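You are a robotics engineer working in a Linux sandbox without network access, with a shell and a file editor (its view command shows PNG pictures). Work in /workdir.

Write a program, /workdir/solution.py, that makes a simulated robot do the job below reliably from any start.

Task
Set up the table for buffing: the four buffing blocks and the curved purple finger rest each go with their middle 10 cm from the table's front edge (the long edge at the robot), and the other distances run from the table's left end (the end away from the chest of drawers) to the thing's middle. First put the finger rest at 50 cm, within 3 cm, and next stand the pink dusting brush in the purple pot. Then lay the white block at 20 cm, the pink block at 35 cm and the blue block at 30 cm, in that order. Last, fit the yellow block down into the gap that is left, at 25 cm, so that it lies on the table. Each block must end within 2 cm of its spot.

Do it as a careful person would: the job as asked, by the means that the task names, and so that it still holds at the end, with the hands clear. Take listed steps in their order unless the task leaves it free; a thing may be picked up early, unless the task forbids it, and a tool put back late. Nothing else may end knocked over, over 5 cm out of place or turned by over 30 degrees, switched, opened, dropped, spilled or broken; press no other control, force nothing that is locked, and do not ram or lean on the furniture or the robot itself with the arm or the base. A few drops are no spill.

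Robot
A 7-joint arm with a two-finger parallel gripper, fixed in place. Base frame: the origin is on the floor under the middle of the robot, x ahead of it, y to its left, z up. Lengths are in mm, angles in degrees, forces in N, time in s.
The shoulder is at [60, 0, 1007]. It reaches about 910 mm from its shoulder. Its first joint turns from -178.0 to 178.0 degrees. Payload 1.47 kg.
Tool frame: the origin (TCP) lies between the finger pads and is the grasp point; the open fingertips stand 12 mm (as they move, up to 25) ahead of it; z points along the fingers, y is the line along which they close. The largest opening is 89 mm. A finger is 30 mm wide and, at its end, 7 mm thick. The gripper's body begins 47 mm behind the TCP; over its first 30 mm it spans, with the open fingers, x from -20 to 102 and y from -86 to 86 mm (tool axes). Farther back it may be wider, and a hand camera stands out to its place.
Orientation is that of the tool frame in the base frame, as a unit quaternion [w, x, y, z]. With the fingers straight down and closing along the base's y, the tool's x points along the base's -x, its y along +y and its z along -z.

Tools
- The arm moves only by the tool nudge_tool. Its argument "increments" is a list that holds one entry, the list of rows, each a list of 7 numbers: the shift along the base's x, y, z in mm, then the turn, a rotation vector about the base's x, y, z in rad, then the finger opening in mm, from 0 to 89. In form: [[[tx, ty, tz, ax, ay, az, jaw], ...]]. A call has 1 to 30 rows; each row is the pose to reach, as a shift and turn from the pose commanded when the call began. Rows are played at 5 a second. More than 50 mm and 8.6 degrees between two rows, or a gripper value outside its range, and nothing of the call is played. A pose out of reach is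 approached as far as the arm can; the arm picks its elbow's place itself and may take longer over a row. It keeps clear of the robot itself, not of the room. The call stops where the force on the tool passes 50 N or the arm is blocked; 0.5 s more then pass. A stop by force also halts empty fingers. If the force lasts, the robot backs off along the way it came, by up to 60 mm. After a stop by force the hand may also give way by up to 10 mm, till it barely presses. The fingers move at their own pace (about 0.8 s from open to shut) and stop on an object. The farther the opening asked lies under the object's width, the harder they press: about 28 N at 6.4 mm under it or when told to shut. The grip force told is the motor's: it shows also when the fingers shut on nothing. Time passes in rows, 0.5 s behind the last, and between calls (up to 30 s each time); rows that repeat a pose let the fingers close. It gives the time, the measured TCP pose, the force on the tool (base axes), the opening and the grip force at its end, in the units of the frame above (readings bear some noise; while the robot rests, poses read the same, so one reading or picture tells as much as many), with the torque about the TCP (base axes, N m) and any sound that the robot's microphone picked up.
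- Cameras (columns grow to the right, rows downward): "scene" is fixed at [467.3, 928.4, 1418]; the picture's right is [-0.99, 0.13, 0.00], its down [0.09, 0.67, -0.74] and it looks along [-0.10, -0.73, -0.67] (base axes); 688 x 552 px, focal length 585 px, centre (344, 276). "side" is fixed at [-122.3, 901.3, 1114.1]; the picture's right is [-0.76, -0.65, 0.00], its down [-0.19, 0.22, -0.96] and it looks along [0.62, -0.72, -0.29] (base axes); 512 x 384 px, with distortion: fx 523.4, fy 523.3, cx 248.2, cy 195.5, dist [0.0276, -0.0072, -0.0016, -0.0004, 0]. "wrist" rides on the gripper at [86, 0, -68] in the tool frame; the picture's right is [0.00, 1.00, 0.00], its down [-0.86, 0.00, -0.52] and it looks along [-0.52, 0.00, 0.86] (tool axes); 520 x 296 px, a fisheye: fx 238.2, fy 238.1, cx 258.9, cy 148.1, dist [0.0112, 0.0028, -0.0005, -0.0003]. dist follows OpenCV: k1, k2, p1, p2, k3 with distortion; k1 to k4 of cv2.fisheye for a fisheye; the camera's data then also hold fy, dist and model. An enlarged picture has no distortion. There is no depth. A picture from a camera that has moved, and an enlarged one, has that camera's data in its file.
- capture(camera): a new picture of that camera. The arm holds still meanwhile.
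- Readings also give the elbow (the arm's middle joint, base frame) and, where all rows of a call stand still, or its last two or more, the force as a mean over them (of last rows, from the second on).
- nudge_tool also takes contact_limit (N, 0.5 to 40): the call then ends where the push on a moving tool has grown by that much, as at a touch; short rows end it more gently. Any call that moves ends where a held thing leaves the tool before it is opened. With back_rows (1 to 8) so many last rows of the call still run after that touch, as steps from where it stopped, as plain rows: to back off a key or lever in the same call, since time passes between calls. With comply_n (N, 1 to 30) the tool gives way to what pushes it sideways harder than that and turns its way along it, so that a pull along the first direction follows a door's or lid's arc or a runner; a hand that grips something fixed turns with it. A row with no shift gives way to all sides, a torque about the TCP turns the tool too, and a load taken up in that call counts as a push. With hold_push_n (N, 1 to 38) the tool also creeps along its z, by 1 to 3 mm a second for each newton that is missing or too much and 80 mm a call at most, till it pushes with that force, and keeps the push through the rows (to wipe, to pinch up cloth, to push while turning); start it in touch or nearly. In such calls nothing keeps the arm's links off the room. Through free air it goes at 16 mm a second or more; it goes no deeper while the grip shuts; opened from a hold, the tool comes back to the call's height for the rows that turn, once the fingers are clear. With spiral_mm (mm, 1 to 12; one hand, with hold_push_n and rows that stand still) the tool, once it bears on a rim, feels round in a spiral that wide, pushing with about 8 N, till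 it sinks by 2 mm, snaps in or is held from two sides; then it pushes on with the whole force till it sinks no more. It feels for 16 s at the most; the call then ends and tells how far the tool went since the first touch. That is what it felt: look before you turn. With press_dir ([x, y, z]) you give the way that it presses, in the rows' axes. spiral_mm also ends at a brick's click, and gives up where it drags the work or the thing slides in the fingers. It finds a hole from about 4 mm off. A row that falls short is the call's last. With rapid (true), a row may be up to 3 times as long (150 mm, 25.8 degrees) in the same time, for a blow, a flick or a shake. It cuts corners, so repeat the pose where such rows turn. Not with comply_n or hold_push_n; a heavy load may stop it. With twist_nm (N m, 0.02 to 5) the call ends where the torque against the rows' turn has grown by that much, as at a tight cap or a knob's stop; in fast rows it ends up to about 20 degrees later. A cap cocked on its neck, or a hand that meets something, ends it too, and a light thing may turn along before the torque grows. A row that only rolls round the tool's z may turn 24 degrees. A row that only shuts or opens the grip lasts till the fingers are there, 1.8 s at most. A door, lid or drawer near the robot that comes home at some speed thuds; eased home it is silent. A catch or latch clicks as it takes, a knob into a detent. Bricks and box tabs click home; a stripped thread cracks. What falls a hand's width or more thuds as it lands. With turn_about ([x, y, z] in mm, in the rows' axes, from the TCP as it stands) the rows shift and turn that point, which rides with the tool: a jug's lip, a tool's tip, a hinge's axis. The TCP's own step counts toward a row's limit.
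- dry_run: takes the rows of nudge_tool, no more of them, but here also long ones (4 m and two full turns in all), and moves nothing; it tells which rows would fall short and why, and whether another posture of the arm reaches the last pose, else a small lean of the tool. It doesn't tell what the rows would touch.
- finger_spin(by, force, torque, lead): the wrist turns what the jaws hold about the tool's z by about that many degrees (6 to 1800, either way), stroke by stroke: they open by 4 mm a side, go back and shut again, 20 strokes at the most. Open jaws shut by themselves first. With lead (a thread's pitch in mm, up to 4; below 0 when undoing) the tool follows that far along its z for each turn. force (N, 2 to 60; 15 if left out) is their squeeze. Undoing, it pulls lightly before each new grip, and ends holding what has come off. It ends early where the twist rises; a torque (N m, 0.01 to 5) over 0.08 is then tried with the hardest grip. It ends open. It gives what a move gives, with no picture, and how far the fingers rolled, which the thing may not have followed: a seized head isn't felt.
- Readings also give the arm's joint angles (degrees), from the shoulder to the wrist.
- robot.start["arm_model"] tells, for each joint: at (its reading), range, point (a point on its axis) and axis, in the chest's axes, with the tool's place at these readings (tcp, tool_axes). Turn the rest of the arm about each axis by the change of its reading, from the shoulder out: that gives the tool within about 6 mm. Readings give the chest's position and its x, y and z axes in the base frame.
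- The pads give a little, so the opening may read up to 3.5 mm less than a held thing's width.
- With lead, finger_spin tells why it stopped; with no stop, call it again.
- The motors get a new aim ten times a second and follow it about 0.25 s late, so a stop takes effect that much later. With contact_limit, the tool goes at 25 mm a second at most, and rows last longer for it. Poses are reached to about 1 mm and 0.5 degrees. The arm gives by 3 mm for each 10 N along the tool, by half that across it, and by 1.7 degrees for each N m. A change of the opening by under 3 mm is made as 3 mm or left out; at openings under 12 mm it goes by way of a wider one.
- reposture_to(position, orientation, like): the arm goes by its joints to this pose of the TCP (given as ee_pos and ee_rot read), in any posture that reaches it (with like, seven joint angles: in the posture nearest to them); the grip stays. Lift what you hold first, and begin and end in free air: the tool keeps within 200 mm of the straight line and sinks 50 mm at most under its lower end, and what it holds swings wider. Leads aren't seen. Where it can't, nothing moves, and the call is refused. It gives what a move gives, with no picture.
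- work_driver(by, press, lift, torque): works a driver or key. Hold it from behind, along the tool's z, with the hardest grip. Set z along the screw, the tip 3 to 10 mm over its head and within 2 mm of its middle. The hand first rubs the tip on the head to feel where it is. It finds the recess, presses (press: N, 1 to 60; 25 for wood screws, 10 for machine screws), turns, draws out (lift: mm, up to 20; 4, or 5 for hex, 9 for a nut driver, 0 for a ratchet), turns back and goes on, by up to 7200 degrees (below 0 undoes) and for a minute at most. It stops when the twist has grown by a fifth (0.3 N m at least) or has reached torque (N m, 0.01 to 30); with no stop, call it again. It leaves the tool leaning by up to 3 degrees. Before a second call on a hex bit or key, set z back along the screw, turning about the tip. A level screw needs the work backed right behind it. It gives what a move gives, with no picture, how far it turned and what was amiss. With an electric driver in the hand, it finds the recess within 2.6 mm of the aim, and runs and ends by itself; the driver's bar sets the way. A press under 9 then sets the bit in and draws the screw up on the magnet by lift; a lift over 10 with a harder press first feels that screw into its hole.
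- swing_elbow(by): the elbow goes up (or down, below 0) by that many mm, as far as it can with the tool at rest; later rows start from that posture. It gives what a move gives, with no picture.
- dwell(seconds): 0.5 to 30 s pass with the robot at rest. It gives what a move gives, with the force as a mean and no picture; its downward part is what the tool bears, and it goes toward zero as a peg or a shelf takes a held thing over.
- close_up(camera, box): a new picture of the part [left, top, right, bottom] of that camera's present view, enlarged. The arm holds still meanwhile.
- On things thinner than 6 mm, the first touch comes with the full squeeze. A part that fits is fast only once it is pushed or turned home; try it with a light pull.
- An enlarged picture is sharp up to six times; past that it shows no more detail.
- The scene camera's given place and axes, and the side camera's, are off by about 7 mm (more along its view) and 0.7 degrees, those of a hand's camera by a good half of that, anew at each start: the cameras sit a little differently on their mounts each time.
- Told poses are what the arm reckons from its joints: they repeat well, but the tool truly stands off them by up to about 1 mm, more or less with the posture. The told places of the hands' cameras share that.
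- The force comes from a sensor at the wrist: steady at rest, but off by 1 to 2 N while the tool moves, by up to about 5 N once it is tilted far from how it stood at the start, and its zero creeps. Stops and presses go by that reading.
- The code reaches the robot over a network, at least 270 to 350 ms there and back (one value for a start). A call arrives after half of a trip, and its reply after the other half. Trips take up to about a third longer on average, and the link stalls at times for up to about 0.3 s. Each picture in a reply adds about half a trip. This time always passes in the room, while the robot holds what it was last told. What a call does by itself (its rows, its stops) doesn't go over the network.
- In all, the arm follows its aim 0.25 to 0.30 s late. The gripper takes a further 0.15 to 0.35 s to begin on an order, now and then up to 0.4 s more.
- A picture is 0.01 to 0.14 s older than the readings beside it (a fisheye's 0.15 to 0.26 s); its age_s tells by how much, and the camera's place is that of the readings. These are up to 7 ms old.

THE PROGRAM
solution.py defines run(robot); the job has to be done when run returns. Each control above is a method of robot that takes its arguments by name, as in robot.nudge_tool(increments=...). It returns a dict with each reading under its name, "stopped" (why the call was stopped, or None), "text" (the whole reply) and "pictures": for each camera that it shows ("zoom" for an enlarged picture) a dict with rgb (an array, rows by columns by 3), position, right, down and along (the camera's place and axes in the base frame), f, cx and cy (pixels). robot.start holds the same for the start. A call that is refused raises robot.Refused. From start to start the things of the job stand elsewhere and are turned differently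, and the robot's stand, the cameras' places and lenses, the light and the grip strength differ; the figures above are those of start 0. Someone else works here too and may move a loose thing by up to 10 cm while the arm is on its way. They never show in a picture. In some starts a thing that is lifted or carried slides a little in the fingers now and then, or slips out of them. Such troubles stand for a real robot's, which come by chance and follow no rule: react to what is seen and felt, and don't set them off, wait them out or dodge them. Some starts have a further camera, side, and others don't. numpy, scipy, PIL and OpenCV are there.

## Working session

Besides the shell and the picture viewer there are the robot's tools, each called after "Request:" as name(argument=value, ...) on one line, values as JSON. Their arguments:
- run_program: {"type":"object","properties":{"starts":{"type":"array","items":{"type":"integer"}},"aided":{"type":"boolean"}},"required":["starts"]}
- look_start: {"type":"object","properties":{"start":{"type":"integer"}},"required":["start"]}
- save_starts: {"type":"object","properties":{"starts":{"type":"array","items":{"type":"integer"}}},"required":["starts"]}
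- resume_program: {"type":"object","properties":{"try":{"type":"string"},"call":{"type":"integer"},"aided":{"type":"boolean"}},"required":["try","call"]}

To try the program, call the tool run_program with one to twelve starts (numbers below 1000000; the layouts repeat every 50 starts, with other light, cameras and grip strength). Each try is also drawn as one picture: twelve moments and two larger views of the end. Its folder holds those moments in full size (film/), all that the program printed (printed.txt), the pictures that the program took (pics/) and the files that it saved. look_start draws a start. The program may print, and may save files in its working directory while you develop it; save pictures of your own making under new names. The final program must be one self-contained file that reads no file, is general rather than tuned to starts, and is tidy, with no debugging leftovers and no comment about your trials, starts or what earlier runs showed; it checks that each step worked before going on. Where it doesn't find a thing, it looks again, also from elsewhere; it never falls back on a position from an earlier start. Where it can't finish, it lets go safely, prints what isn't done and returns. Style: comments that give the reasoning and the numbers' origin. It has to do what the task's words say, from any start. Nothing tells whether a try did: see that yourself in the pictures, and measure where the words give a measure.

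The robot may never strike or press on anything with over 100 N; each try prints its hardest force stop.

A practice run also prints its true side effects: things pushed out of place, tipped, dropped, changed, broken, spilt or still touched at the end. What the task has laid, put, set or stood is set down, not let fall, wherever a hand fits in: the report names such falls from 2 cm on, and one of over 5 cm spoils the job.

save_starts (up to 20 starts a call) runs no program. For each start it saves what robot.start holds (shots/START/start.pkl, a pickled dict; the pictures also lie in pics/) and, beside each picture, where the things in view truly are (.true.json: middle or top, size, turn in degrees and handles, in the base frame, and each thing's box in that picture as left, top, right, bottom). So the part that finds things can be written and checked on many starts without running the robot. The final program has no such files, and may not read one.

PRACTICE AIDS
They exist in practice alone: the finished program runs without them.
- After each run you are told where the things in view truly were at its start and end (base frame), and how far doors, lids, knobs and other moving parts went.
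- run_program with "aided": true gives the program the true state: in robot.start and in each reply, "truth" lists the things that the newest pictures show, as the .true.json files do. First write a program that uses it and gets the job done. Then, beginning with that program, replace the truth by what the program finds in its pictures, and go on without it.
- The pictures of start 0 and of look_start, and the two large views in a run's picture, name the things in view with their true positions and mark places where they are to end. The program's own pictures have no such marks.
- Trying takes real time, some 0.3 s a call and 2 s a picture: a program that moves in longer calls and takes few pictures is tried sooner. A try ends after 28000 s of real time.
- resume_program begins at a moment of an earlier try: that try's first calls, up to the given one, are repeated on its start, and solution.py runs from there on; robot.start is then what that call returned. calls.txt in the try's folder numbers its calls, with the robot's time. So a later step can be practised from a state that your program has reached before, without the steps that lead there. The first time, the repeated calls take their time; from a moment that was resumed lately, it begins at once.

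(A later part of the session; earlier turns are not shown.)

```bash
cd /workdir && cat src/a_head.py src/b_view.py src/c_shapes.py
```

```text
import collections
import contextlib
import functools
import itertools
import math

import cv2
import numpy as np
from scipy import ndimage
from scipy.optimize import least_squares
from scipy.spatial.transform import Rotation

UP = np.array([0.0, 0.0, 1.0])
FINGERS_DOWN = np.diag([-1.0, 1.0, -1.0])
CAMERA = np.array([86.0, 0.0, -68.0])    # the hand camera, in tool axes


class Mishap(Exception):
    """Something did not go as planned; the step is tried afresh from what is then seen."""


def unit(v):
    return v / np.linalg.norm(v, axis=-1, keepdims=True)


def turn(axis, degrees):
    return Rotation.from_rotvec(np.radians(degrees) * np.asarray(axis, float)).as_matrix()


def level(degrees):
    """The level unit vector that points this many degrees left of the base's x."""
    return np.array([math.cos(math.radians(degrees)), math.sin(math.radians(degrees)), 0.0])


def bearing(v):
    return math.degrees(math.atan2(v[1], v[0]))


def wrap(degrees, period=360.0):
    return (degrees + period / 2) % period - period / 2


def hand(heading, pitch=0.0, roll=0.0):
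    """Tool axes, fingers down.  The camera trails the heading and looks along it;
    pitch leans the wrist toward the heading, roll leans it to the heading's right."""
    return Rotation.from_euler("ZXY", [heading, roll, pitch], degrees=True).as_matrix() @ FINGERS_DOWN


def raised(pose, by):
    """A pose is the array [x, y, z, heading, pitch, roll] of the TCP."""
    return pose + [0, 0, by, 0, 0, 0]


def to_base(pose, points):
    return pose[:3] + points @ hand(*pose[3:]).T


def to_tool(pose, points):
    return (points - pose[:3]) @ hand(*pose[3:])


def between(start, end, stride, swing):
    """Poses from just after start up to end, at most `stride` mm and `swing` degrees apart."""
    steps = max(np.linalg.norm((end - start)[:3]) / stride, np.linalg.norm((end - start)[3:]) / swing, 1)
    return list(np.linspace(start, end, math.ceil(steps) + 1)[1:])


def lead(jaw):
    """How far the fingertips stand ahead of the TCP; measured by touching a table."""
    return float(np.interp(jaw, [0, 14, 30, 40, 55, 70, 89], [24.2, 25.1, 25, 24.2, 22, 18.7, 12.3]))


def finger_boxes(jaw):
    """Pad, backing and knuckle of one finger as (x, y, z) spans in tool axes; y is mirrored."""
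    face, tip = jaw / 2, lead(jaw)
    return [((-15, 15), (face, face + 7), (tip - 38, tip)),
            ((-11, 11), (face + 7, face + 13), (tip - 38, tip - 9)),
            ((-15, 15), (face + 2, face + 18), (tip - 58, tip - 34))]


@functools.lru_cache(maxsize=None)
def hand_points(jaw):
    """Points on the skin of the hand and wrist in tool axes, from the robot's data and pictures of it."""
    def skin(box, step):
        spans = [np.linspace(low, high, math.ceil((high - low) / step) + 1) for low, high in box]
        points = np.array(list(itertools.product(*spans)))
        return points[(points[:, :, None] == np.array(box)).any((1, 2))]

    elbow_y, elbow_z = (np.interp(jaw, [14, 40, 89], values) for values in ([57, 67, 86], [-42, -50, -68]))
    link = [[x, y, z] for x in (-15, 0, 15) for y, z in np.linspace([jaw / 2 + 18, lead(jaw) - 40], [elbow_y, elbow_z], 5)]
    finger = np.vstack([skin(box, 8) for box in finger_boxes(jaw)] + [link])
    body = [((-26, 26), (-50, 50), (-80, -45)), ((-37, 37), (-50, 50), (-150, -80)),
            ((-58, -37), (-25, 25), (-120, -82)), ((26, 104), (-18, 18), (-92, -56)),
            ((-45, 45), (-45, 45), (-230, -150))]
    return np.vstack([finger, finger * [1, -1, 1]] + [skin(box, 19) for box in body])


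class View:
    """A picture with its camera.  Its colours are logarithms, taken relative to the
    cloth's pale ground, which cancels the exposure and the camera's colour cast."""

    def __init__(self, picture, tool=None, jaw=None):
        self.told_place = np.array(picture["position"], float)
        self.told_axes = np.array([picture[k] for k in ("right", "down", "along")], float).T
        self.place, self.axes = self.told_place, self.told_axes
        self.focus = np.array([picture["f"], picture.get("fy", picture["f"])], float)
        self.centre = np.array([picture["cx"], picture["cy"]], float)
        self.fisheye = picture["dist"] if picture.get("model") == "fisheye" else None
        self.rgb = np.asarray(picture["rgb"])
        self.usable = np.ones(self.rgb.shape[:2], np.uint8)
        if self.fisheye is not None:
            self._mask_lens_rim()
        if tool is not None:
            self._mask_fingers(*tool, jaw)
        self.colour = self._relative_colour()

    def _mask_lens_rim(self):
        rows, cols = np.indices(self.usable.shape)
        off_axis = np.hypot((cols - self.centre[0]) / self.focus[0], (rows - self.centre[1]) / self.focus[1])
        self.usable[off_axis > 1.03] = 0    # the lens circle ends at about 1.1 rad

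    def _mask_fingers(self, tcp, axes, jaw):
        margin = 6.0    # the camera's told place is good to about 4 mm
        links = ((-15, 15), (jaw / 2, jaw / 2 + 40), (-62, lead(jaw) - 50))
        for side, box in itertools.product((-1, 1), finger_boxes(jaw) + [links]):
            spans = [np.linspace(low - margin, high + margin, 4) for low, high in box]
            corners = np.array(list(itertools.product(*spans))) * [1, side, 1]
            pixels, _ = self.project(tcp + corners @ axes.T)
            cv2.fillConvexPoly(self.usable, cv2.convexHull(pixels.astype(np.int32)), 0)

    def _relative_colour(self):
        """Per pixel: brightness, redness (R over G) and blueness (B over G)."""
        logs = np.log(cv2.GaussianBlur(self.rgb.astype(np.float32), (0, 0), 0.6) + 8)
        colour = np.dstack([logs.mean(2), logs[..., 0] - logs[..., 1], logs[..., 2] - logs[..., 1]])
        # The ground is the commonest tint among the pale pixels that lie between blossoms.
        blossoms = self.blossoms(colour - np.median(colour[self.usable > 0], axis=0))
        span = self.focus[0] / 12
        between = (cv2.GaussianBlur(blossoms.astype(np.float32), (0, 0), span) > 0.08) & (self.usable > 0)
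        if between.sum() < 500:
            between = self.usable > 0
        pale = colour[between & (self.rgb.max(2) < 252)]
        pale = pale[pale[:, 0] >= np.median(pale[:, 0])]
        ground = np.median(pale[pale[:, 1] <= np.percentile(pale[:, 1], 60)], axis=0)
        return colour - ground

    @staticmethod
    def blossoms(colour):
        """The cloth's rose-red print; the wooden floor is as red but lacks blue."""
        return (colour[..., 1] > 0.25) & (colour[..., 2] > 0.02) & (colour[..., 2] < 0.6 * colour[..., 1]) \
            & (colour[..., 0] > -0.9)

    def correct(self, mount):
        """Allow for the camera's error on its mount: a shift (mm) and a turn (degrees) in its axes."""
        self.place = self.told_place + self.told_axes @ mount[:3]
        self.axes = self.told_axes @ turn(mount[3:6], 1.0)

    def project(self, points):
        """Pixels of these points, and whether they lie before the camera."""
        seen = ((points - self.place) @ self.axes).astype(np.float32)
        if self.fisheye is None:
            scale = 1 / np.maximum(seen[..., 2], 1.0)
        else:
            aside = np.maximum(np.hypot(seen[..., 0], seen[..., 1]), 1e-3)
            angle = np.arctan2(aside, seen[..., 2])
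            scale = angle * np.polyval([*self.fisheye[::-1], 1.0], np.minimum(angle, 1.3) ** 2) / aside
        return (seen[..., :2] * scale[..., None] * self.focus + self.centre).astype(np.float32), seen[..., 2] > 1

    def sample(self, points):
        """The colours seen toward a two-dimensional array of points, and where they count."""
        pixels, ahead = self.project(points)
        colour = cv2.remap(self.colour, pixels, None, cv2.INTER_LINEAR, borderMode=cv2.BORDER_REPLICATE)
        return colour, ahead & (cv2.remap(self.usable, pixels, None, cv2.INTER_NEAREST) > 0)


class Grid:
    """A level raster: columns run along `heading` from `origin`, rows to the left of it."""

    def __init__(self, origin, heading, columns, rows, cell):
        self.origin, self.heading, self.cell = np.array(origin, float), heading, cell
        self.axes = np.array([level(heading), level(heading + 90)])
        self.low = np.array([columns[0], rows[0]], float)
        self.across, self.up = np.meshgrid(np.arange(*columns, cell), np.arange(*rows, cell))
        self.points = self.origin + np.dstack([self.across, self.up]) @ self.axes
        self.shape = self.across.shape

    def point(self, column_row):
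        return self.origin + (self.low + np.asarray(column_row) * self.cell) @ self.axes

    def index(self, points):
        return ((points - self.origin) @ self.axes.T - self.low) / self.cell


def blur(image, sigma):
    return cv2.GaussianBlur(image.astype(np.float32), (0, 0), sigma)


def shrink(mask, cells):
    return cv2.erode(mask.astype(np.uint8), np.ones((2 * cells + 1,) * 2, np.uint8), borderValue=0) > 0


def calibrate(views, grid, mount, height_known):
    """Find the hand camera's error on its mount and the table's height: with both right,
    the cloth's print falls on the same place in all views.  Returns (mount, height)."""
    def prints(height, step=1):
        flat = [view.sample(grid.points[::step, ::step] * [1, 1, 0] + height * UP) for view in views]
        return [(colour[..., 1] - blur(colour[..., 1], 24 / (grid.cell * step)), seen) for colour, seen in flat]

    def agreement(height):
        flat = [np.clip(red, -0.2, 0.2) * seen for red, seen in prints(height, 3)]
        return float((sum(flat) ** 2).sum() / sum((red ** 2).sum() for red in flat))

    def misfit(guess, matches):
        for view in views:
            view.correct(guess)
        top = height if height_known else guess[6]
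        gaps = []
        for pair in matches:
            ends = []
            for view, rays in pair:
                rays = rays @ view.axes.T
                ends.append(view.place[:2] + rays[:, :2] * ((top - view.place[2]) / rays[:, 2:]))
            gaps.append((ends[0] - ends[1]).ravel())
        # The maker's tolerances (4 mm, 0.4 degrees) hold what the views leave open.
        return np.concatenate(gaps + [guess[:3] / 4, guess[3:6] / 0.4])

    for view in views:
        view.correct(mount)
    height = grid.origin[2]
    if not height_known:
        height = max(height + np.arange(-80, 81, 8), key=agreement)
    for _ in range(2):
        flat = [(np.clip(128 + 300 * red, 0, 255).astype(np.uint8), shrink(seen, 9)) for red, seen in prints(height)]
        matches = []
        for (a, (image_a, seen_a)), (b, (image_b, seen_b)) in itertools.combinations(zip(views, flat), 2):
            marks = cv2.goodFeaturesToTrack(image_a, 60, 0.08, 12, mask=(seen_a & seen_b).astype(np.uint8), blockSize=9)
            if marks is None:
                continue
            found, good, error = cv2.calcOpticalFlowPyrLK(image_a, image_b, marks, None, winSize=(17, 17), maxLevel=1)
            good = (good[:, 0] > 0) & (error[:, 0] < 12) & (np.linalg.norm(found - marks, axis=2)[:, 0] < 8)
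            places = [grid.point(cells[good, 0]) * [1, 1, 0] + height * UP for cells in (marks, found)]
            matches.append([(view, (place - view.place) @ view.axes) for view, place in zip((a, b), places)])
        fit = least_squares(misfit, [*mount, height], args=(matches,), loss="cauchy", f_scale=1.0)
        mount, height = fit.x[:6], fit.x[6]
        for view in views:
            view.correct(mount)
    return mount, height


def inside(outline, step, border):
    """A lattice of points in a polygon, at least `border` from its sides."""
    outline = np.array(outline, np.float32)
    reach = np.arange(-(np.abs(outline).max() // step) * step, np.abs(outline).max() + 1, step)
    return np.array([p for p in itertools.product(reach, reach) if cv2.pointPolygonTest(outline, p, True) >= border])


def mirrored(half):
    """A polygon from its half on the left of its long axis."""
    return np.array(half + [(x, -y) for x, y in half[::-1] if y], float)


# Where the jaws can take a thing: how far along its own x, the hand's heading against
# that axis, the thing's width there, and how much less this hold is liked than the best.
Hold = collections.namedtuple("Hold", "along turn width cost")


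class Shape:
    """A thing as seen from above, about its middle.  `outline` shows at `level_at` above the table
    and the body stands `bulk` beyond it; each patch is (polygon, tint, tolerance) in the colours
    of a View; a match that scores `sure` or more is a sighting."""
    SPAN = 140

    def __init__(self, outline, level_at, height, period, patches, holds=(), plain=False, bulk=0.0, sure=0.28):
        self.outline, self.level_at, self.height = np.array(outline, float), level_at, height
        self.period, self.holds, self.plain, self.sure = period, holds, plain, sure
        self.patches = [(inside(polygon, 5.0, 2.5), np.array(tint), np.array(spread)) for polygon, tint, spread in patches]
        self.radius = np.linalg.norm(self.outline, axis=1).max()
        loop = np.vstack([self.outline, self.outline[:1]])
        run = np.r_[0, np.cumsum(np.linalg.norm(np.diff(loop, axis=0), axis=1))]
        stations = np.linspace(0, run[-1], 57)[:-1] + run[-1] / 112
        self.rim = np.c_[np.interp(stations, run, loop[:, 0]), np.interp(stations, run, loop[:, 1])]
        sides = np.diff(loop, axis=0)[np.searchsorted(run, stations) - 1]
        self.normals = np.arctan2(-sides[:, 0], sides[:, 1])
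        polygon, reach = self.outline.astype(np.float32), range(-self.SPAN, self.SPAN + 1)
        self.distance = -bulk - np.array([[cv2.pointPolygonTest(polygon, (x, y), True) for y in reach] for x in reach])


# Outlines and tints were measured on the things themselves, in close views from above.
BAR = mirrored([(-47.5, 12.5), (47.5, 12.5)])
CRESCENT = mirrored([(-6, 0), (-7, 7), (-11, 16), (-16, 21), (-22, 24), (-20, 28), (-14, 33), (-5, 35.5),
                     (8, 35), (15, 32), (20, 25), (22, 14), (22.5, 0)])
HANDLE = mirrored([(-57, 6.5), (-33, 8), (-3, 6.2), (5.5, 6.5)])
FERRULE = mirrored([(5.5, 7), (22.5, 7.5)])
TUFT = mirrored([(22.5, 7.5), (35, 11), (46, 12.5), (55, 9.5), (60, 3)])
BRUSH = mirrored([(-57, 6.5), (-33, 8), (-3, 6.2), (5.5, 7), (22.5, 7.5), (35, 11), (46, 12.5), (55, 9.5), (60, 3)])
MOUTH = np.array([27 * level(angle)[:2] for angle in range(0, 360, 15)])
POT_HEIGHT, POT_TINT = 80.0, ((-0.9, 0.23, 0.33), (0.7, 0.08, 0.08))


def lengthwise(width, spots, cost):
    """Holds across a long thing; off its middle, its weight pries at the grip, at this cost at the last spot."""
    return [Hold(along, end, width, cost * (along / spots[-1]) ** 2) for along in spots for end in (0, 180)]


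def block(tint, spread, sure=0.28):
    return Shape(BAR, 25, 25, 180, [(BAR, tint, spread)], lengthwise(25, (0, -18, 18, -33, 33), 7), plain=True, sure=sure)


SHAPES = {
    "finger rest": Shape(CRESCENT, 14, 22, 360, [(CRESCENT, (-0.7, 0.42, 0.62), (0.7, 0.12, 0.15))],
                         [Hold(6, 90, 33, 0), Hold(6, -90, 33, 0), Hold(2, 0, 71, 12), Hold(2, 180, 71, 12)]),
    "pot": Shape(MOUTH, POT_HEIGHT, POT_HEIGHT, 1, [(MOUTH, *POT_TINT)], bulk=4),
    "filled pot": Shape(MOUTH, POT_HEIGHT, 124, 1, [(MOUTH, *POT_TINT)], bulk=18),    # the tuft leans out over the rim
    # The cloth's own white ground comes closer to this block than its print does to the others.
    "white block": block((0.08, 0.01, 0.02), (0.25, 0.035, 0.03), sure=0.45),
    "pink block": block((0.03, 0.30, 0.16), (0.25, 0.07, 0.04)),
    "blue block": block((-0.03, -0.22, 0.20), (0.3, 0.08, 0.07)),
    "yellow block": block((-0.15, 0.14, -0.63), (0.3, 0.08, 0.14)),
    "brush": Shape(BRUSH, 10, 25, 360, [(HANDLE, (0.0, 0.22, 0.13), (0.25, 0.06, 0.035)),
                                        (FERRULE, (-0.4, 0.22, -0.11), (0.5, 0.1, 0.08)),
                                        (TUFT, (0.03, 0.08, 0.065), (0.25, 0.04, 0.03))],
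                   lengthwise(15, (10, 0, -12, -25, -37, -47), 6)),
}


class Thing:
    """Where a thing lies: the table point under its middle, and the heading of its own x."""

    def __init__(self, name, place, heading, score=0.0):
        self.name, self.shape = name, SHAPES[name]
        self.place, self.heading, self.score = np.array(place, float), heading, score
        self.axes = np.array([level(heading), level(heading + 90)])
        self.sure = score >= self.shape.sure

    def at(self, points, above=0.0):
        return self.place + np.asarray(points) @ self.axes + above * UP

    def body(self):
        return np.vstack([self.at(self.shape.rim, above) for above in (0, self.shape.height)])

    def beside(self, points):
        """The level distance of points from the thing's side; below 0 over it."""
        span = self.shape.SPAN
        cells = np.clip(np.rint((points - self.place) @ self.axes.T), -span, span).astype(int) + span
        return self.shape.distance[cells[:, 0], cells[:, 1]]

    def shown_in(self, view):
        """Whether nearly all of its outline lies in the view, and is seen steeply enough to be measured."""
        _, seen = view.sample(self.at(self.shape.rim, self.shape.level_at)[None])
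        return seen.mean() > 0.8 and unit(view.place - self.at((0, 0), self.shape.level_at))[2] > 0.55


def evidence(views, grid, shape):
    """Layers for matching a shape, averaged over the views on the plane where its outline shows:
    edge direction (two layers), edge strength, and the likeness to each patch's tint."""
    points = grid.points + shape.level_at * UP
    total, weight = 0.0, 0.0
    for view in views:
        colour, seen = view.sample(points)
        steep = (view.place[2] - points[..., 2]) / np.linalg.norm(points - view.place, axis=2)
        trust = (shrink(seen, 1) * np.clip(steep - 0.3, 0, 1) ** 2).astype(np.float32)[..., None]
        if not trust.any():
            continue
        smooth = blur(colour * [1, 1.5, 1.5], max(0.8 / grid.cell, 0.5))
        dx, dy = (cv2.Sobel(smooth, -1, *order) / (8 * grid.cell) for order in ((1, 0), (0, 1)))
        xx, yy, xy = (dx * dx).sum(2), (dy * dy).sum(2), (dx * dy).sum(2)
        size = np.sqrt(xx + yy) + 1e-6
        # Set against its surroundings, a faint edge counts nearly as much as a bold one.
        scale = 1 / (size * (blur(size, 3 / grid.cell) + 0.008))
        layers = [(xx - yy) * scale, 2 * xy * scale, np.minimum(size / 0.02, 1)]
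        layers += [1 / (1 + (((colour - tint) / spread) ** 2).sum(2) / 4) ** 2 for _, tint, spread in shape.patches]
        total, weight = total + np.dstack(layers) * trust, weight + trust
    if not np.any(weight):
        return np.zeros((3 + len(shape.patches), *grid.shape), np.float32)
    return np.ascontiguousarray(np.moveaxis(total / np.maximum(weight, 1e-3), 2, 0), np.float32)


def match(shape, layers, cell, poses):
    """How well the shape fits at each (column, row, angle); about 1 for a clear sighting."""
    angle = np.radians(poses[:, 2:])
    cos, sin = np.cos(angle) / cell, np.sin(angle) / cell

    def read(layer, points):
        columns = poses[:, :1] + cos * points[:, 0] - sin * points[:, 1]
        rows = poses[:, 1:2] + sin * points[:, 0] + cos * points[:, 1]
        return cv2.remap(layers[layer], columns.astype(np.float32), rows.astype(np.float32), cv2.INTER_LINEAR)

    double = 2 * (shape.normals + angle)
    edges = (read(0, shape.rim) * np.cos(double) + read(1, shape.rim) * np.sin(double)).mean(1)
    tints = np.prod([read(3 + k, points).mean(1) for k, (points, _, _) in enumerate(shape.patches)], axis=0)
    score = np.maximum(edges, 0) * tints ** (1 / len(shape.patches))
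    if shape.plain:
        score *= 1 - 0.7 * read(2, shape.patches[0][0] * [0.95, 0.8]).mean(1)
    return score


def search(name, views, grid):
    """The best sighting of a thing within the grid (of 2 mm cells), refined to a fraction of a millimetre."""
    shape = SHAPES[name]
    layers = evidence(views, grid, shape)
    # Only where the main tint shows nearby is it worth trying all the angles.
    likely = blur(layers[3], 2)
    if len(shape.patches) > 1:
        likely = np.minimum.reduce([cv2.dilate(blur(layer, 1), np.ones((31, 31), np.uint8)) for layer in layers[3:]])
    rows, columns = np.nonzero(likely[::2, ::2] > 0.25)
    if not len(rows):
        return Thing(name, grid.origin, 0.0)
    poses = np.array(np.broadcast_arrays(2.0 * columns[:, None], 2.0 * rows[:, None], np.arange(0, shape.period, 6)))
    poses = poses.reshape(3, -1).T
    soft = np.array([blur(layer, 0.8) for layer in layers])
    scores = np.concatenate([match(shape, soft, grid.cell, poses[k:k + 20000]) for k in range(0, len(poses), 20000)])
    sightings = []
    for _ in range(3):
        column, row, angle = poses[scores.argmax()]
        sightings.append(refine(Thing(name, grid.point((column, row)), grid.heading + angle), views))
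        scores[np.hypot(poses[:, 0] - column, poses[:, 1] - row) * grid.cell < 12] = 0
    return max(sightings, key=lambda thing: thing.score)


def refine(thing, views):
    reach = thing.shape.radius + 20
    grid = Grid(thing.place, thing.heading, (-reach, reach), (-reach, reach), 0.8)
    layers = evidence(views, grid, thing.shape)
    pose = np.array([*grid.index(thing.place), 0.0])
    for step in (2.0, 1.0, 0.4, 0.15):
        poses = pose + step * np.array(list(itertools.product(range(-3, 4), repeat=3)))
        scores = match(thing.shape, layers, grid.cell, poses)
        pose = poses[scores.argmax()]
    return Thing(thing.name, grid.point(pose[:2]), wrap(thing.heading + pose[2]), float(scores.max()))
```

```bash
cd /workdir && cat src/c_table.py src/d_relief.py src/e_arm.py src/f_plan.py
```

```text
USUAL_HEIGHT = 760.0            # a desk's usual height; the first guess, then measured


class Table:
    """The front left corner of the top, and the heading from the front edge toward the back."""

    def __init__(self, corner, heading):
        self.corner, self.heading = np.array(corner, float), heading
        self.back, self.right = level(heading), level(heading - 90)
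        self.height = self.corner[2]

    def at(self, from_left, from_front, above=0.0):
        return self.corner + from_left * self.right + from_front * self.back + above * UP

    def measure(self, point):
        return (point - self.corner) @ np.array([self.right, self.back]).T

    def grid(self, from_left, from_front, cell):
        return Grid(self.corner, self.heading - 90, from_left, from_front, cell)


def spot_table(views):
    """Roughly place the table.  Its front edge is the line with blossom print behind it
    and none toward the robot; its left end is where that print stops."""
    room = Grid(USUAL_HEIGHT * UP, 0, (-1500, 1500), (-1500, 1500), 5)
    votes, weight = np.zeros((2, *room.shape), np.float32)
    for view in views:
        colour, seen = view.sample(room.points)
        density = blur(view.blossoms(colour) & seen, 8) / np.maximum(blur(seen, 8), 0.1)
        floor = (colour[..., 2] < -0.1) & (colour[..., 1] > 0.08) & (colour[..., 0] < -0.1) | (colour[..., 0] < -1.0)
        # The print covers a fifth of the cloth, in patches, so a bare spot says little.
        votes += seen * np.where(floor, -1, np.clip(density / 0.05 - 0.3, -1, 1))
        weight += seen
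    votes /= np.maximum(weight, 1)
    band, best = 20, (0.0, None)
    for heading in range(-180, 180):
        grid = Grid(room.origin, heading - 90, (-1200, 800), (-200, 900), 10)
        turned = cv2.remap(votes, room.index(grid.points).astype(np.float32), None, cv2.INTER_LINEAR)
        total = np.cumsum(turned.sum(1))
        behind, before = total[2 * band:] - total[band:-band], total[band:-band] - total[:-2 * band]
        step = np.minimum(behind - before, 4 * behind)
        row = step.argmax() + band
        if step.max() > best[0]:
            from_right = np.cumsum(turned[row + 2:row + 30, ::-1].sum(0))
            best = step.max(), Table(grid.point((grid.shape[1] - 1 - from_right.argmax(), row)), heading)
    return best[1] if best[0] > 600 else None    # 600: about 15 cm of edge seen from both sides


def trace_table(views, rough):
    """Fit the front edge and the left end where the bright cloth gives way to the darker
    floor.  Returns the table, or None if either step in brightness is not there."""
    def strongest_step(grid):
        """The row of the grid at which it gets brighter for good, and by how much."""
        steps, counts = 0.0, 0.0
        for view in views:
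            colour, seen = view.sample(grid.points)
            bright, both = colour[..., 0], seen[6:] & seen[:-6]
            steps += (np.clip(bright[6:] - bright[:-6], -0.35, 0.35) * both).sum(1)
            counts += both.sum(1)
        # A row that less than one view's worth of pixels covers can't win.
        profile = ndimage.gaussian_filter1d(steps / np.maximum(counts, grid.shape[1]), 1.5)
        return profile.max(), grid.low[1] + (profile.argmax() + 3) * grid.cell

    def front(heading):
        return strongest_step(Grid(rough.at(450, 0), heading - 90, (-350, 350), (-120, 120), 1.5))

    heading = rough.heading
    for reach, step in ((10, 1.0), (1, 0.1)):
        heading = max(heading + np.arange(-reach, reach + step / 2, step), key=lambda h: front(h)[0])
    front_step, inward = front(heading)
    corner = rough.at(450, 0) + inward * level(heading) - 450 * level(heading - 90)
    left_step, inward = strongest_step(Grid(corner, heading + 180, (-330, -20), (-200, 200), 1.5))
    if min(front_step, left_step) < 0.08:
        return None
    return Table(corner + inward * level(heading - 90), heading)


def bare_cloth(views, grid):
    """Per view, where on the table's plane it sees bare cloth.  Cloth looks alike from
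    everywhere, whereas the image of anything that stands on it shifts with the viewpoint."""
    flat = []
    for view in views:
        colour, seen = view.sample(grid.points)
        colour = blur(colour, 0.8)
        detail = colour - blur(colour, 5)
        steep = (view.place[2] - grid.origin[2]) / np.linalg.norm(grid.points - view.place, axis=2)
        flat.append((colour, detail, blur((detail ** 2).sum(2), 2), shrink(seen, 2) & (steep > 0.42)))
    agreed, compared = np.zeros((2, len(views), *grid.shape))
    for a, b in itertools.combinations(range(len(views)), 2):
        (colour_a, detail_a, energy_a, seen_a), (colour_b, detail_b, energy_b, seen_b) = flat[a], flat[b]
        gap = blur(((detail_a - detail_b) ** 2).sum(2), 2)
        tint = blur(np.abs(colour_a - colour_b)[..., 1:].sum(2), 1.5)
        bright, red, blue = np.moveaxis(colour_a + colour_b, 2, 0) / 2
        # Plain surfaces agree by chance, so they count only if they have the ground's tint.
        printed = (gap < 0.2 * (energy_a + energy_b)) & (np.minimum(energy_a, energy_b) > 0.025 ** 2)
        plain = (gap < 0.025 ** 2) & (red < 0.04) & (blue < 0.04)
        like_cloth = (bright > -0.8) & (red > -0.08) & (blue < 0.07 + 0.45 * np.maximum(red, 0))
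        agreed[[a, b]] += seen_a & seen_b & (tint < 0.07) & like_cloth & (printed | plain)
        compared[[a, b]] += seen_a & seen_b
    masks = []
    for count, total in zip(agreed, compared):
        covered = (count < np.where(total > 3, 2, 1)) & (total > 0)
        covered = cv2.morphologyEx(covered.astype(np.uint8), cv2.MORPH_CLOSE, np.ones((7, 7), np.uint8))
        masks.append((covered == 0, total > 0))
    return masks


def relief(views, table, things):
    """The height of whatever else stands on the table, on the safe side: space is taken
    for free only where the views see bare cloth through it.  Returns (grid, heights)."""
    fine = table.grid((5, 1150), (5, 720), 2.5)
    grid = table.grid((-20, 1100), (-20, 640), 5)
    masks = bare_cloth(views, fine)
    for thing, (view, (_, seen)) in itertools.product(things, zip(views, masks)):
        rays = thing.body() - view.place
        cells = fine.index(view.place + rays * (table.height - view.place[2]) / rays[:, 2:])
        shadow = cv2.fillConvexPoly(np.zeros(fine.shape, np.uint8), cv2.convexHull(cells.astype(np.int32)), 1)
        seen &= cv2.dilate(shadow, np.ones((11, 11), np.uint8)) == 0
    heights, standing = np.zeros(grid.shape, np.float32), np.ones(grid.shape, bool)
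    for above in range(5, 125, 5):
        clear, hidden = np.zeros((2, *grid.shape))
        for view, (bare, seen) in zip(views, masks):
            reach = (view.place[2] - table.height) / (view.place[2] - table.height - above)
            cells = fine.index(view.place + (grid.points + above * UP - view.place) * reach).astype(np.float32)
            state = cv2.remap((seen * (1 + bare)).astype(np.uint8), cells, None, cv2.INTER_NEAREST)
            clear += state == 2
            hidden += state == 1
        standing &= (clear <= 0.26 * hidden) & ((hidden > 0) | (above > 5))
        heights[standing] = above
    # Real things come out over 25 mm wide this way; what is narrower is a shadow.
    return grid, cv2.morphologyEx(heights, cv2.MORPH_OPEN, np.ones((5, 5), np.uint8))


class Room:
    """What the hand has to keep clear of: the table, the things of the job and the rest of the relief."""

    def __init__(self, table, things, grid, heights):
        self.table, self.grid = table, grid
        self.things = {thing.name: thing for thing in things}
        self.levels = np.arange(10, 125, 10)
        footprints = [np.pad(heights > top - 10, 1) for top in self.levels]
        self.footprints = grid.cell * np.array([
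            (ndimage.distance_transform_edt(~taken) - ndimage.distance_transform_edt(taken) + taken - 0.5)[1:-1, 1:-1]
            if taken.any() else np.full(grid.shape, 1e3) for taken in footprints])

    def others(self, name):
        return [thing for thing in self.things.values() if thing.name != name]

    def _columns(self, points, things):
        """The things, or else the relief, as upright columns: per column and point,
        how far the point is beside it and how far above it."""
        above = points[:, 2] - self.table.height
        if things is None:
            cells = np.clip(np.rint(self.grid.index(points)).astype(int), 0, np.array(self.grid.shape[::-1]) - 1)
            return self.footprints[:, cells[:, 1], cells[:, 0]], above - self.levels[:, None]
        return (np.array([thing.beside(points) for thing in things]),
                np.array([above - thing.shape.height for thing in things]))

    def gap(self, points, things=None):
        """The least distance of the points from these things, or else from the relief; below 0 inside."""
        beside, over = self._columns(points, things)
        return np.where((beside > 0) & (over > 0), np.hypot(beside, over), np.maximum(beside, over)).min()

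    def depth(self, points, things, margin):
        """How far the points have to rise to stand on top of all that lies within `margin` beside them."""
        points = points[points[:, 2] < max(self.table.height + 150, points[:, 2].min() + 1)]
        columns = [self._columns(points, group) for group in (things, None)]
        return max([self.table.height - points[:, 2].min()]
                   + [-over[beside < margin].min(initial=np.inf) for beside, over in columns])


class Arm:
    """The arm's moves, in poses, and a model of what it can reach."""

    def __init__(self, robot):
        self.robot, self.jaw = robot, 89.0
        model = robot.start["arm_model"]
        joints, along = np.array(model["point"]), np.array(model["tool_axes"][2])
        self.shoulder = np.array(robot.start["chest position"]) + joints[1]
        self.upper, self.fore = np.linalg.norm(joints[[3, 5]] - joints[[1, 3]], axis=1)
        wrist = np.array(model["tcp"]) - joints[5]
        self.length = wrist @ along
        self.offset = np.linalg.norm(wrist - self.length * along)
        self.kink = math.acos(np.array(model["axis"][4]) @ unit(joints[5] - joints[3]))
        self._note(robot.start)

    def _note(self, reply):
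        w, x, y, z = reply["ee_rot"]
        self.axes = Rotation.from_quat([x, y, z, w]).as_matrix()
        heading, roll, pitch = Rotation.from_matrix(self.axes @ FINGERS_DOWN).as_euler("ZXY", degrees=True)
        self.pose = self.unwound(np.array([*reply["ee_pos"], heading, pitch, roll]), reply["joint angles"][6])
        self.width = reply["gripper_width"]
        return reply["stopped"]

    def posture(self, pose):
        """The reach to spare at a pose, and the joint angles there with the elbow up."""
        axes = hand(*pose[3:])
        along = axes[:, 2]
        flange = pose[:3] - self.length * along - self.shoulder
        forearm = unit(flange)
        for _ in range(3):    # the sixth joint sits beside the tool's axis, toward the forearm
            aside = unit(forearm - (forearm @ along) * along)
            wrist = flange - self.offset * aside
            span = np.linalg.norm(wrist)
            dip, rise = (math.acos(np.clip((span ** 2 + near ** 2 - far ** 2) / (2 * span * near), -1, 1))
                         for near, far in ((self.fore, self.upper), (self.upper, self.fore)))
            out = wrist / span
            forearm = out * math.cos(dip + self.kink) - unit(UP - out[2] * out) * math.sin(dip + self.kink)
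        under = np.cross(level(bearing(out) + 90), forearm)
        joints = np.degrees([math.atan2(out[1], out[0]), math.acos(out[2]) - rise, 0, rise + dip,
                             math.atan2(np.cross(under, along) @ forearm, under @ along), math.acos(forearm @ along),
                             math.atan2(np.cross(aside, axes[:, 0]) @ along, aside @ axes[:, 0])])
        # The elbow is cranked by 52 mm and 77 mm, which shifts the zeros of two joints.
        return self.upper + self.fore - span, joints + [0, -10.1, 0, 22.9, 0, 0, 0]

    def strain(self, pose):
        """A cost that grows toward the arm's limits: full stretch, a tight fold, a straight
        or overturned wrist and the last joint's stops.  Infinite beyond them."""
        spare, joints = self.posture(pose)
        slack = np.array([spare - 4, 170 - joints[3], 125 - abs(joints[4]), joints[5] - 15, 168 - abs(joints[6])])
        return np.inf if slack.min() < 0 else (np.maximum(25 - slack, 0) ** 2).sum() / 60

    def unwound(self, pose, last_joint=None):
        """The same pose, its heading so counted that going there never crosses the last joint's stop."""
        if last_joint is None:
            last_joint = self.posture(pose)[1][6]
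        expected = bearing(pose[:3] - self.shoulder) + 180 - last_joint
        return np.array([*pose[:3], expected + wrap(pose[3] - expected), *pose[4:]])

    def jump(self, pose):
        """Go by the joints, which also puts the elbow back up.  Only for the empty hand, high in the air."""
        x, y, z, w = Rotation.from_matrix(hand(*pose[3:])).as_quat().tolist()
        try:
            stopped = self._note(self.robot.reposture_to(position=pose[:3].tolist(), orientation=[w, x, y, z],
                                                         like=self.posture(pose)[1].tolist()))
        except self.robot.Refused as refusal:
            raise Mishap(f"the arm found no way: {refusal}") from refusal
        if stopped:
            raise Mishap(stopped)

    def _play(self, poses, **guards):
        rows = [[*(pose - self.pose)[:3], *Rotation.from_matrix(hand(*pose[3:]) @ self.axes.T).as_rotvec(), self.jaw]
                for pose in poses]
        return self._note(self.robot.nudge_tool(increments=[np.array(rows).tolist()], **guards))

    def glide(self, way, stride=32.0):
        """Go through these poses in straight lines, and let the arm settle at the last."""
        poses = [pose for start, end in zip([self.pose] + way, way) for pose in between(start, end, stride, 6.5)]
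        poses += poses[-1:] * 2
        for first in range(0, len(poses), 26):
            stopped = self._play(poses[first:first + 26])
            if stopped:
                raise Mishap(stopped)
        if np.linalg.norm((self.pose - way[-1])[:3]) > 8:
            raise Mishap("the arm fell short of its aim")

    def feel(self, pose, stride=3.0):
        """Creep toward a pose and return whether something was touched on the way.
        3 N is just above what the force sensor is off by in motion."""
        stride = max(stride, np.linalg.norm((pose - self.pose)[:3]) / 28)
        return bool(self._play(between(self.pose, pose, stride, 2.0) + [pose], contact_limit=3.0))

    def set_jaw(self, opening):
        self.jaw = float(np.clip(opening, 0, 89))
        self._play([self.pose] * 3)


# A way to take a thing: a Hold, the hand's pitch, and its turn off square, which the closing jaws undo.
Grip = collections.namedtuple("Grip", "hold pitch skew")
# A grip with its poses and jaw opening; `then` is what the caller's next step made of it.
Plan = collections.namedtuple("Plan", "cost grip pose opening then")
# A place for a thing, and how much less it is liked than the best.
Spot = collections.namedtuple("Spot", "place heading cost")

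PAD = np.array(list(itertools.product(np.linspace(-15, 15, 7), [0], np.linspace(-37, 0, 10))))
HOPELESS = 300.0    # no plan that costs more is tried
ROOMY = 10.0    # mm of clearance that covers the errors of sight and of the arm with a good reserve


def cramped(gap, wanted=ROOMY):
    return (max(wanted - gap, 0) / 2) ** 2


def grip_pose(thing, grip):
    """The pose with the fingertips just above the table and the pads' touching part centred on the hold."""
    hold = grip.hold
    angles = [thing.heading + hold.turn + grip.skew, grip.pitch, 0]
    pad = (PAD + lead(hold.width) * UP) @ hand(*angles).T
    # A thin thing needs the pads down to the table; a thick one leaves room to spare.
    height = (1.5 if hold.width < 20 else 3.5) - pad[:, 2].min()
    touching = pad[pad[:, 2] + height < min(thing.shape.height, hold.width)]
    return np.array([*thing.at((hold.along, 0), height) - touching.mean(0) * [1, 1, 0], *angles])


def held_pose(thing, grip):
    """The hand's pose once the jaws have turned the thing square to them."""
    return grip_pose(thing, grip._replace(skew=0))


def any_grips(shape):
    """All grips with their costs.  Leaning toward the robot is what brings far things within reach."""
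    return [(hold.cost + abs(pitch) / 10 + abs(skew) / 2, Grip(hold, pitch, skew)) for hold in shape.holds
            for pitch in (-24, -12, 0, 12, 22, 30, 37, 43, 49, 55) for skew in range(-32, 33, 8)]


class Planner:
    def __init__(self, arm, room):
        self.arm, self.room = arm, room

    def crowding(self, points, name):
        """The cost of coming close to anything but the named thing.  The relief errs on the safe
        side, most of all upward, where flat lids come out some 15 mm too high."""
        return cramped(self.room.gap(points, self.room.others(name))) + cramped(self.room.gap(points + 12 * UP), 6) / 2

    def strain(self, pose):
        """The hand comes down to a pose from straight above, so it has to reach both."""
        low = self.arm.strain(pose)
        return low if low == np.inf else max(low, self.arm.strain(raised(pose, 60)))

    def grasp(self, thing, grips, then=lambda grip, budget: (0, None)):
        """The cheapest of the grips, or None.  then(grip, budget) gives (cost, result) for what follows."""
        best = Plan(HOPELESS, None, None, None, None)
        for cost, grip in sorted(grips):
            if cost >= best.cost:
                break
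            pose = grip_pose(thing, grip)
            cost += self.strain(pose)
            if cost >= best.cost:
                continue
            if grip.skew:
                turned = to_base(pose, to_tool(held_pose(thing, grip), thing.body()))
                cost += cramped(self.room.gap(turned, self.room.others(thing.name)), 3)
            options = []
            for margin in (13, 9, 6.5, 4.5):
                opening = min(round(grip.hold.width + 2 * margin + 0.7 * abs(grip.skew)), 89)
                points = to_base(pose, hand_points(opening))
                options.append((cramped(self.room.gap(points, [thing]), 12) / 3 + self.crowding(points, thing.name), opening))
            squeeze, opening = min(options)
            if cost + squeeze < best.cost:
                more, result = then(grip, best.cost - cost - squeeze)
                if cost + squeeze + more < best.cost:
                    best = Plan(cost + squeeze + more, grip, self.arm.unwound(pose), opening, result)
        return best if best.grip else None

    def put(self, name, grip, spots, budget=HOPELESS):
        """The cheapest of the spots for a thing so held: (cost, (the thing there, the hand's pose))."""
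        best = budget, None
        opening = round(min(grip.hold.width + 10, 89))
        for spot in sorted(spots, key=lambda spot: spot.cost):
            if spot.cost >= best[0]:
                break
            there = Thing(name, spot.place, spot.heading)
            pose = held_pose(there, grip)
            cost = spot.cost + self.strain(pose)
            if cost < best[0]:
                # A spot is no good where the thing itself would land on another.
                cost += np.inf if self.room.gap(there.body(), self.room.others(name)) < 2 else \
                    self.crowding(np.vstack([to_base(pose, hand_points(opening)), there.body()]), name)
            if cost < best[0]:
                best = cost, (there, self.arm.unwound(pose))
        return best if best[1] else (np.inf, None)

    def route(self, start, end, points, things, detours=()):
        """Poses from above start to above end that lift these tool points over all in between,
        and no higher than needed: what slips out then has the least way to fall."""
        best = np.inf, None
        for detour in [None, *detours]:
            corners = [start, end]
            if detour is not None:
                first, second = (np.linalg.norm((detour - pose[:3])[:2]) for pose in corners)
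                corners.insert(1, start + (end - start) * first / (first + second))
                corners[1][:2] = detour[:2]
            way = [start] + [pose for a, b in zip(corners, corners[1:]) for pose in between(a, b, 18, 6)]
            if 0.3 * len(way) >= best[0]:
                continue
            depths = [self.room.depth(to_base(pose, points), things, 12) for pose in way]
            lifts = np.maximum(ndimage.maximum_filter1d(depths, 5) + 15, 0)
            cost = 0.3 * len(way) + lifts.max() / 4 + lifts.sum() / 150
            way = [raised(pose, lift) for pose, lift in zip(way, lifts)]
            if cost < best[0] and all(self.arm.strain(pose) < np.inf for pose in way[1:]):
                best = cost, way
        if best[1] is None:
            raise Mishap("no clear way was found")
        return best[1]
```

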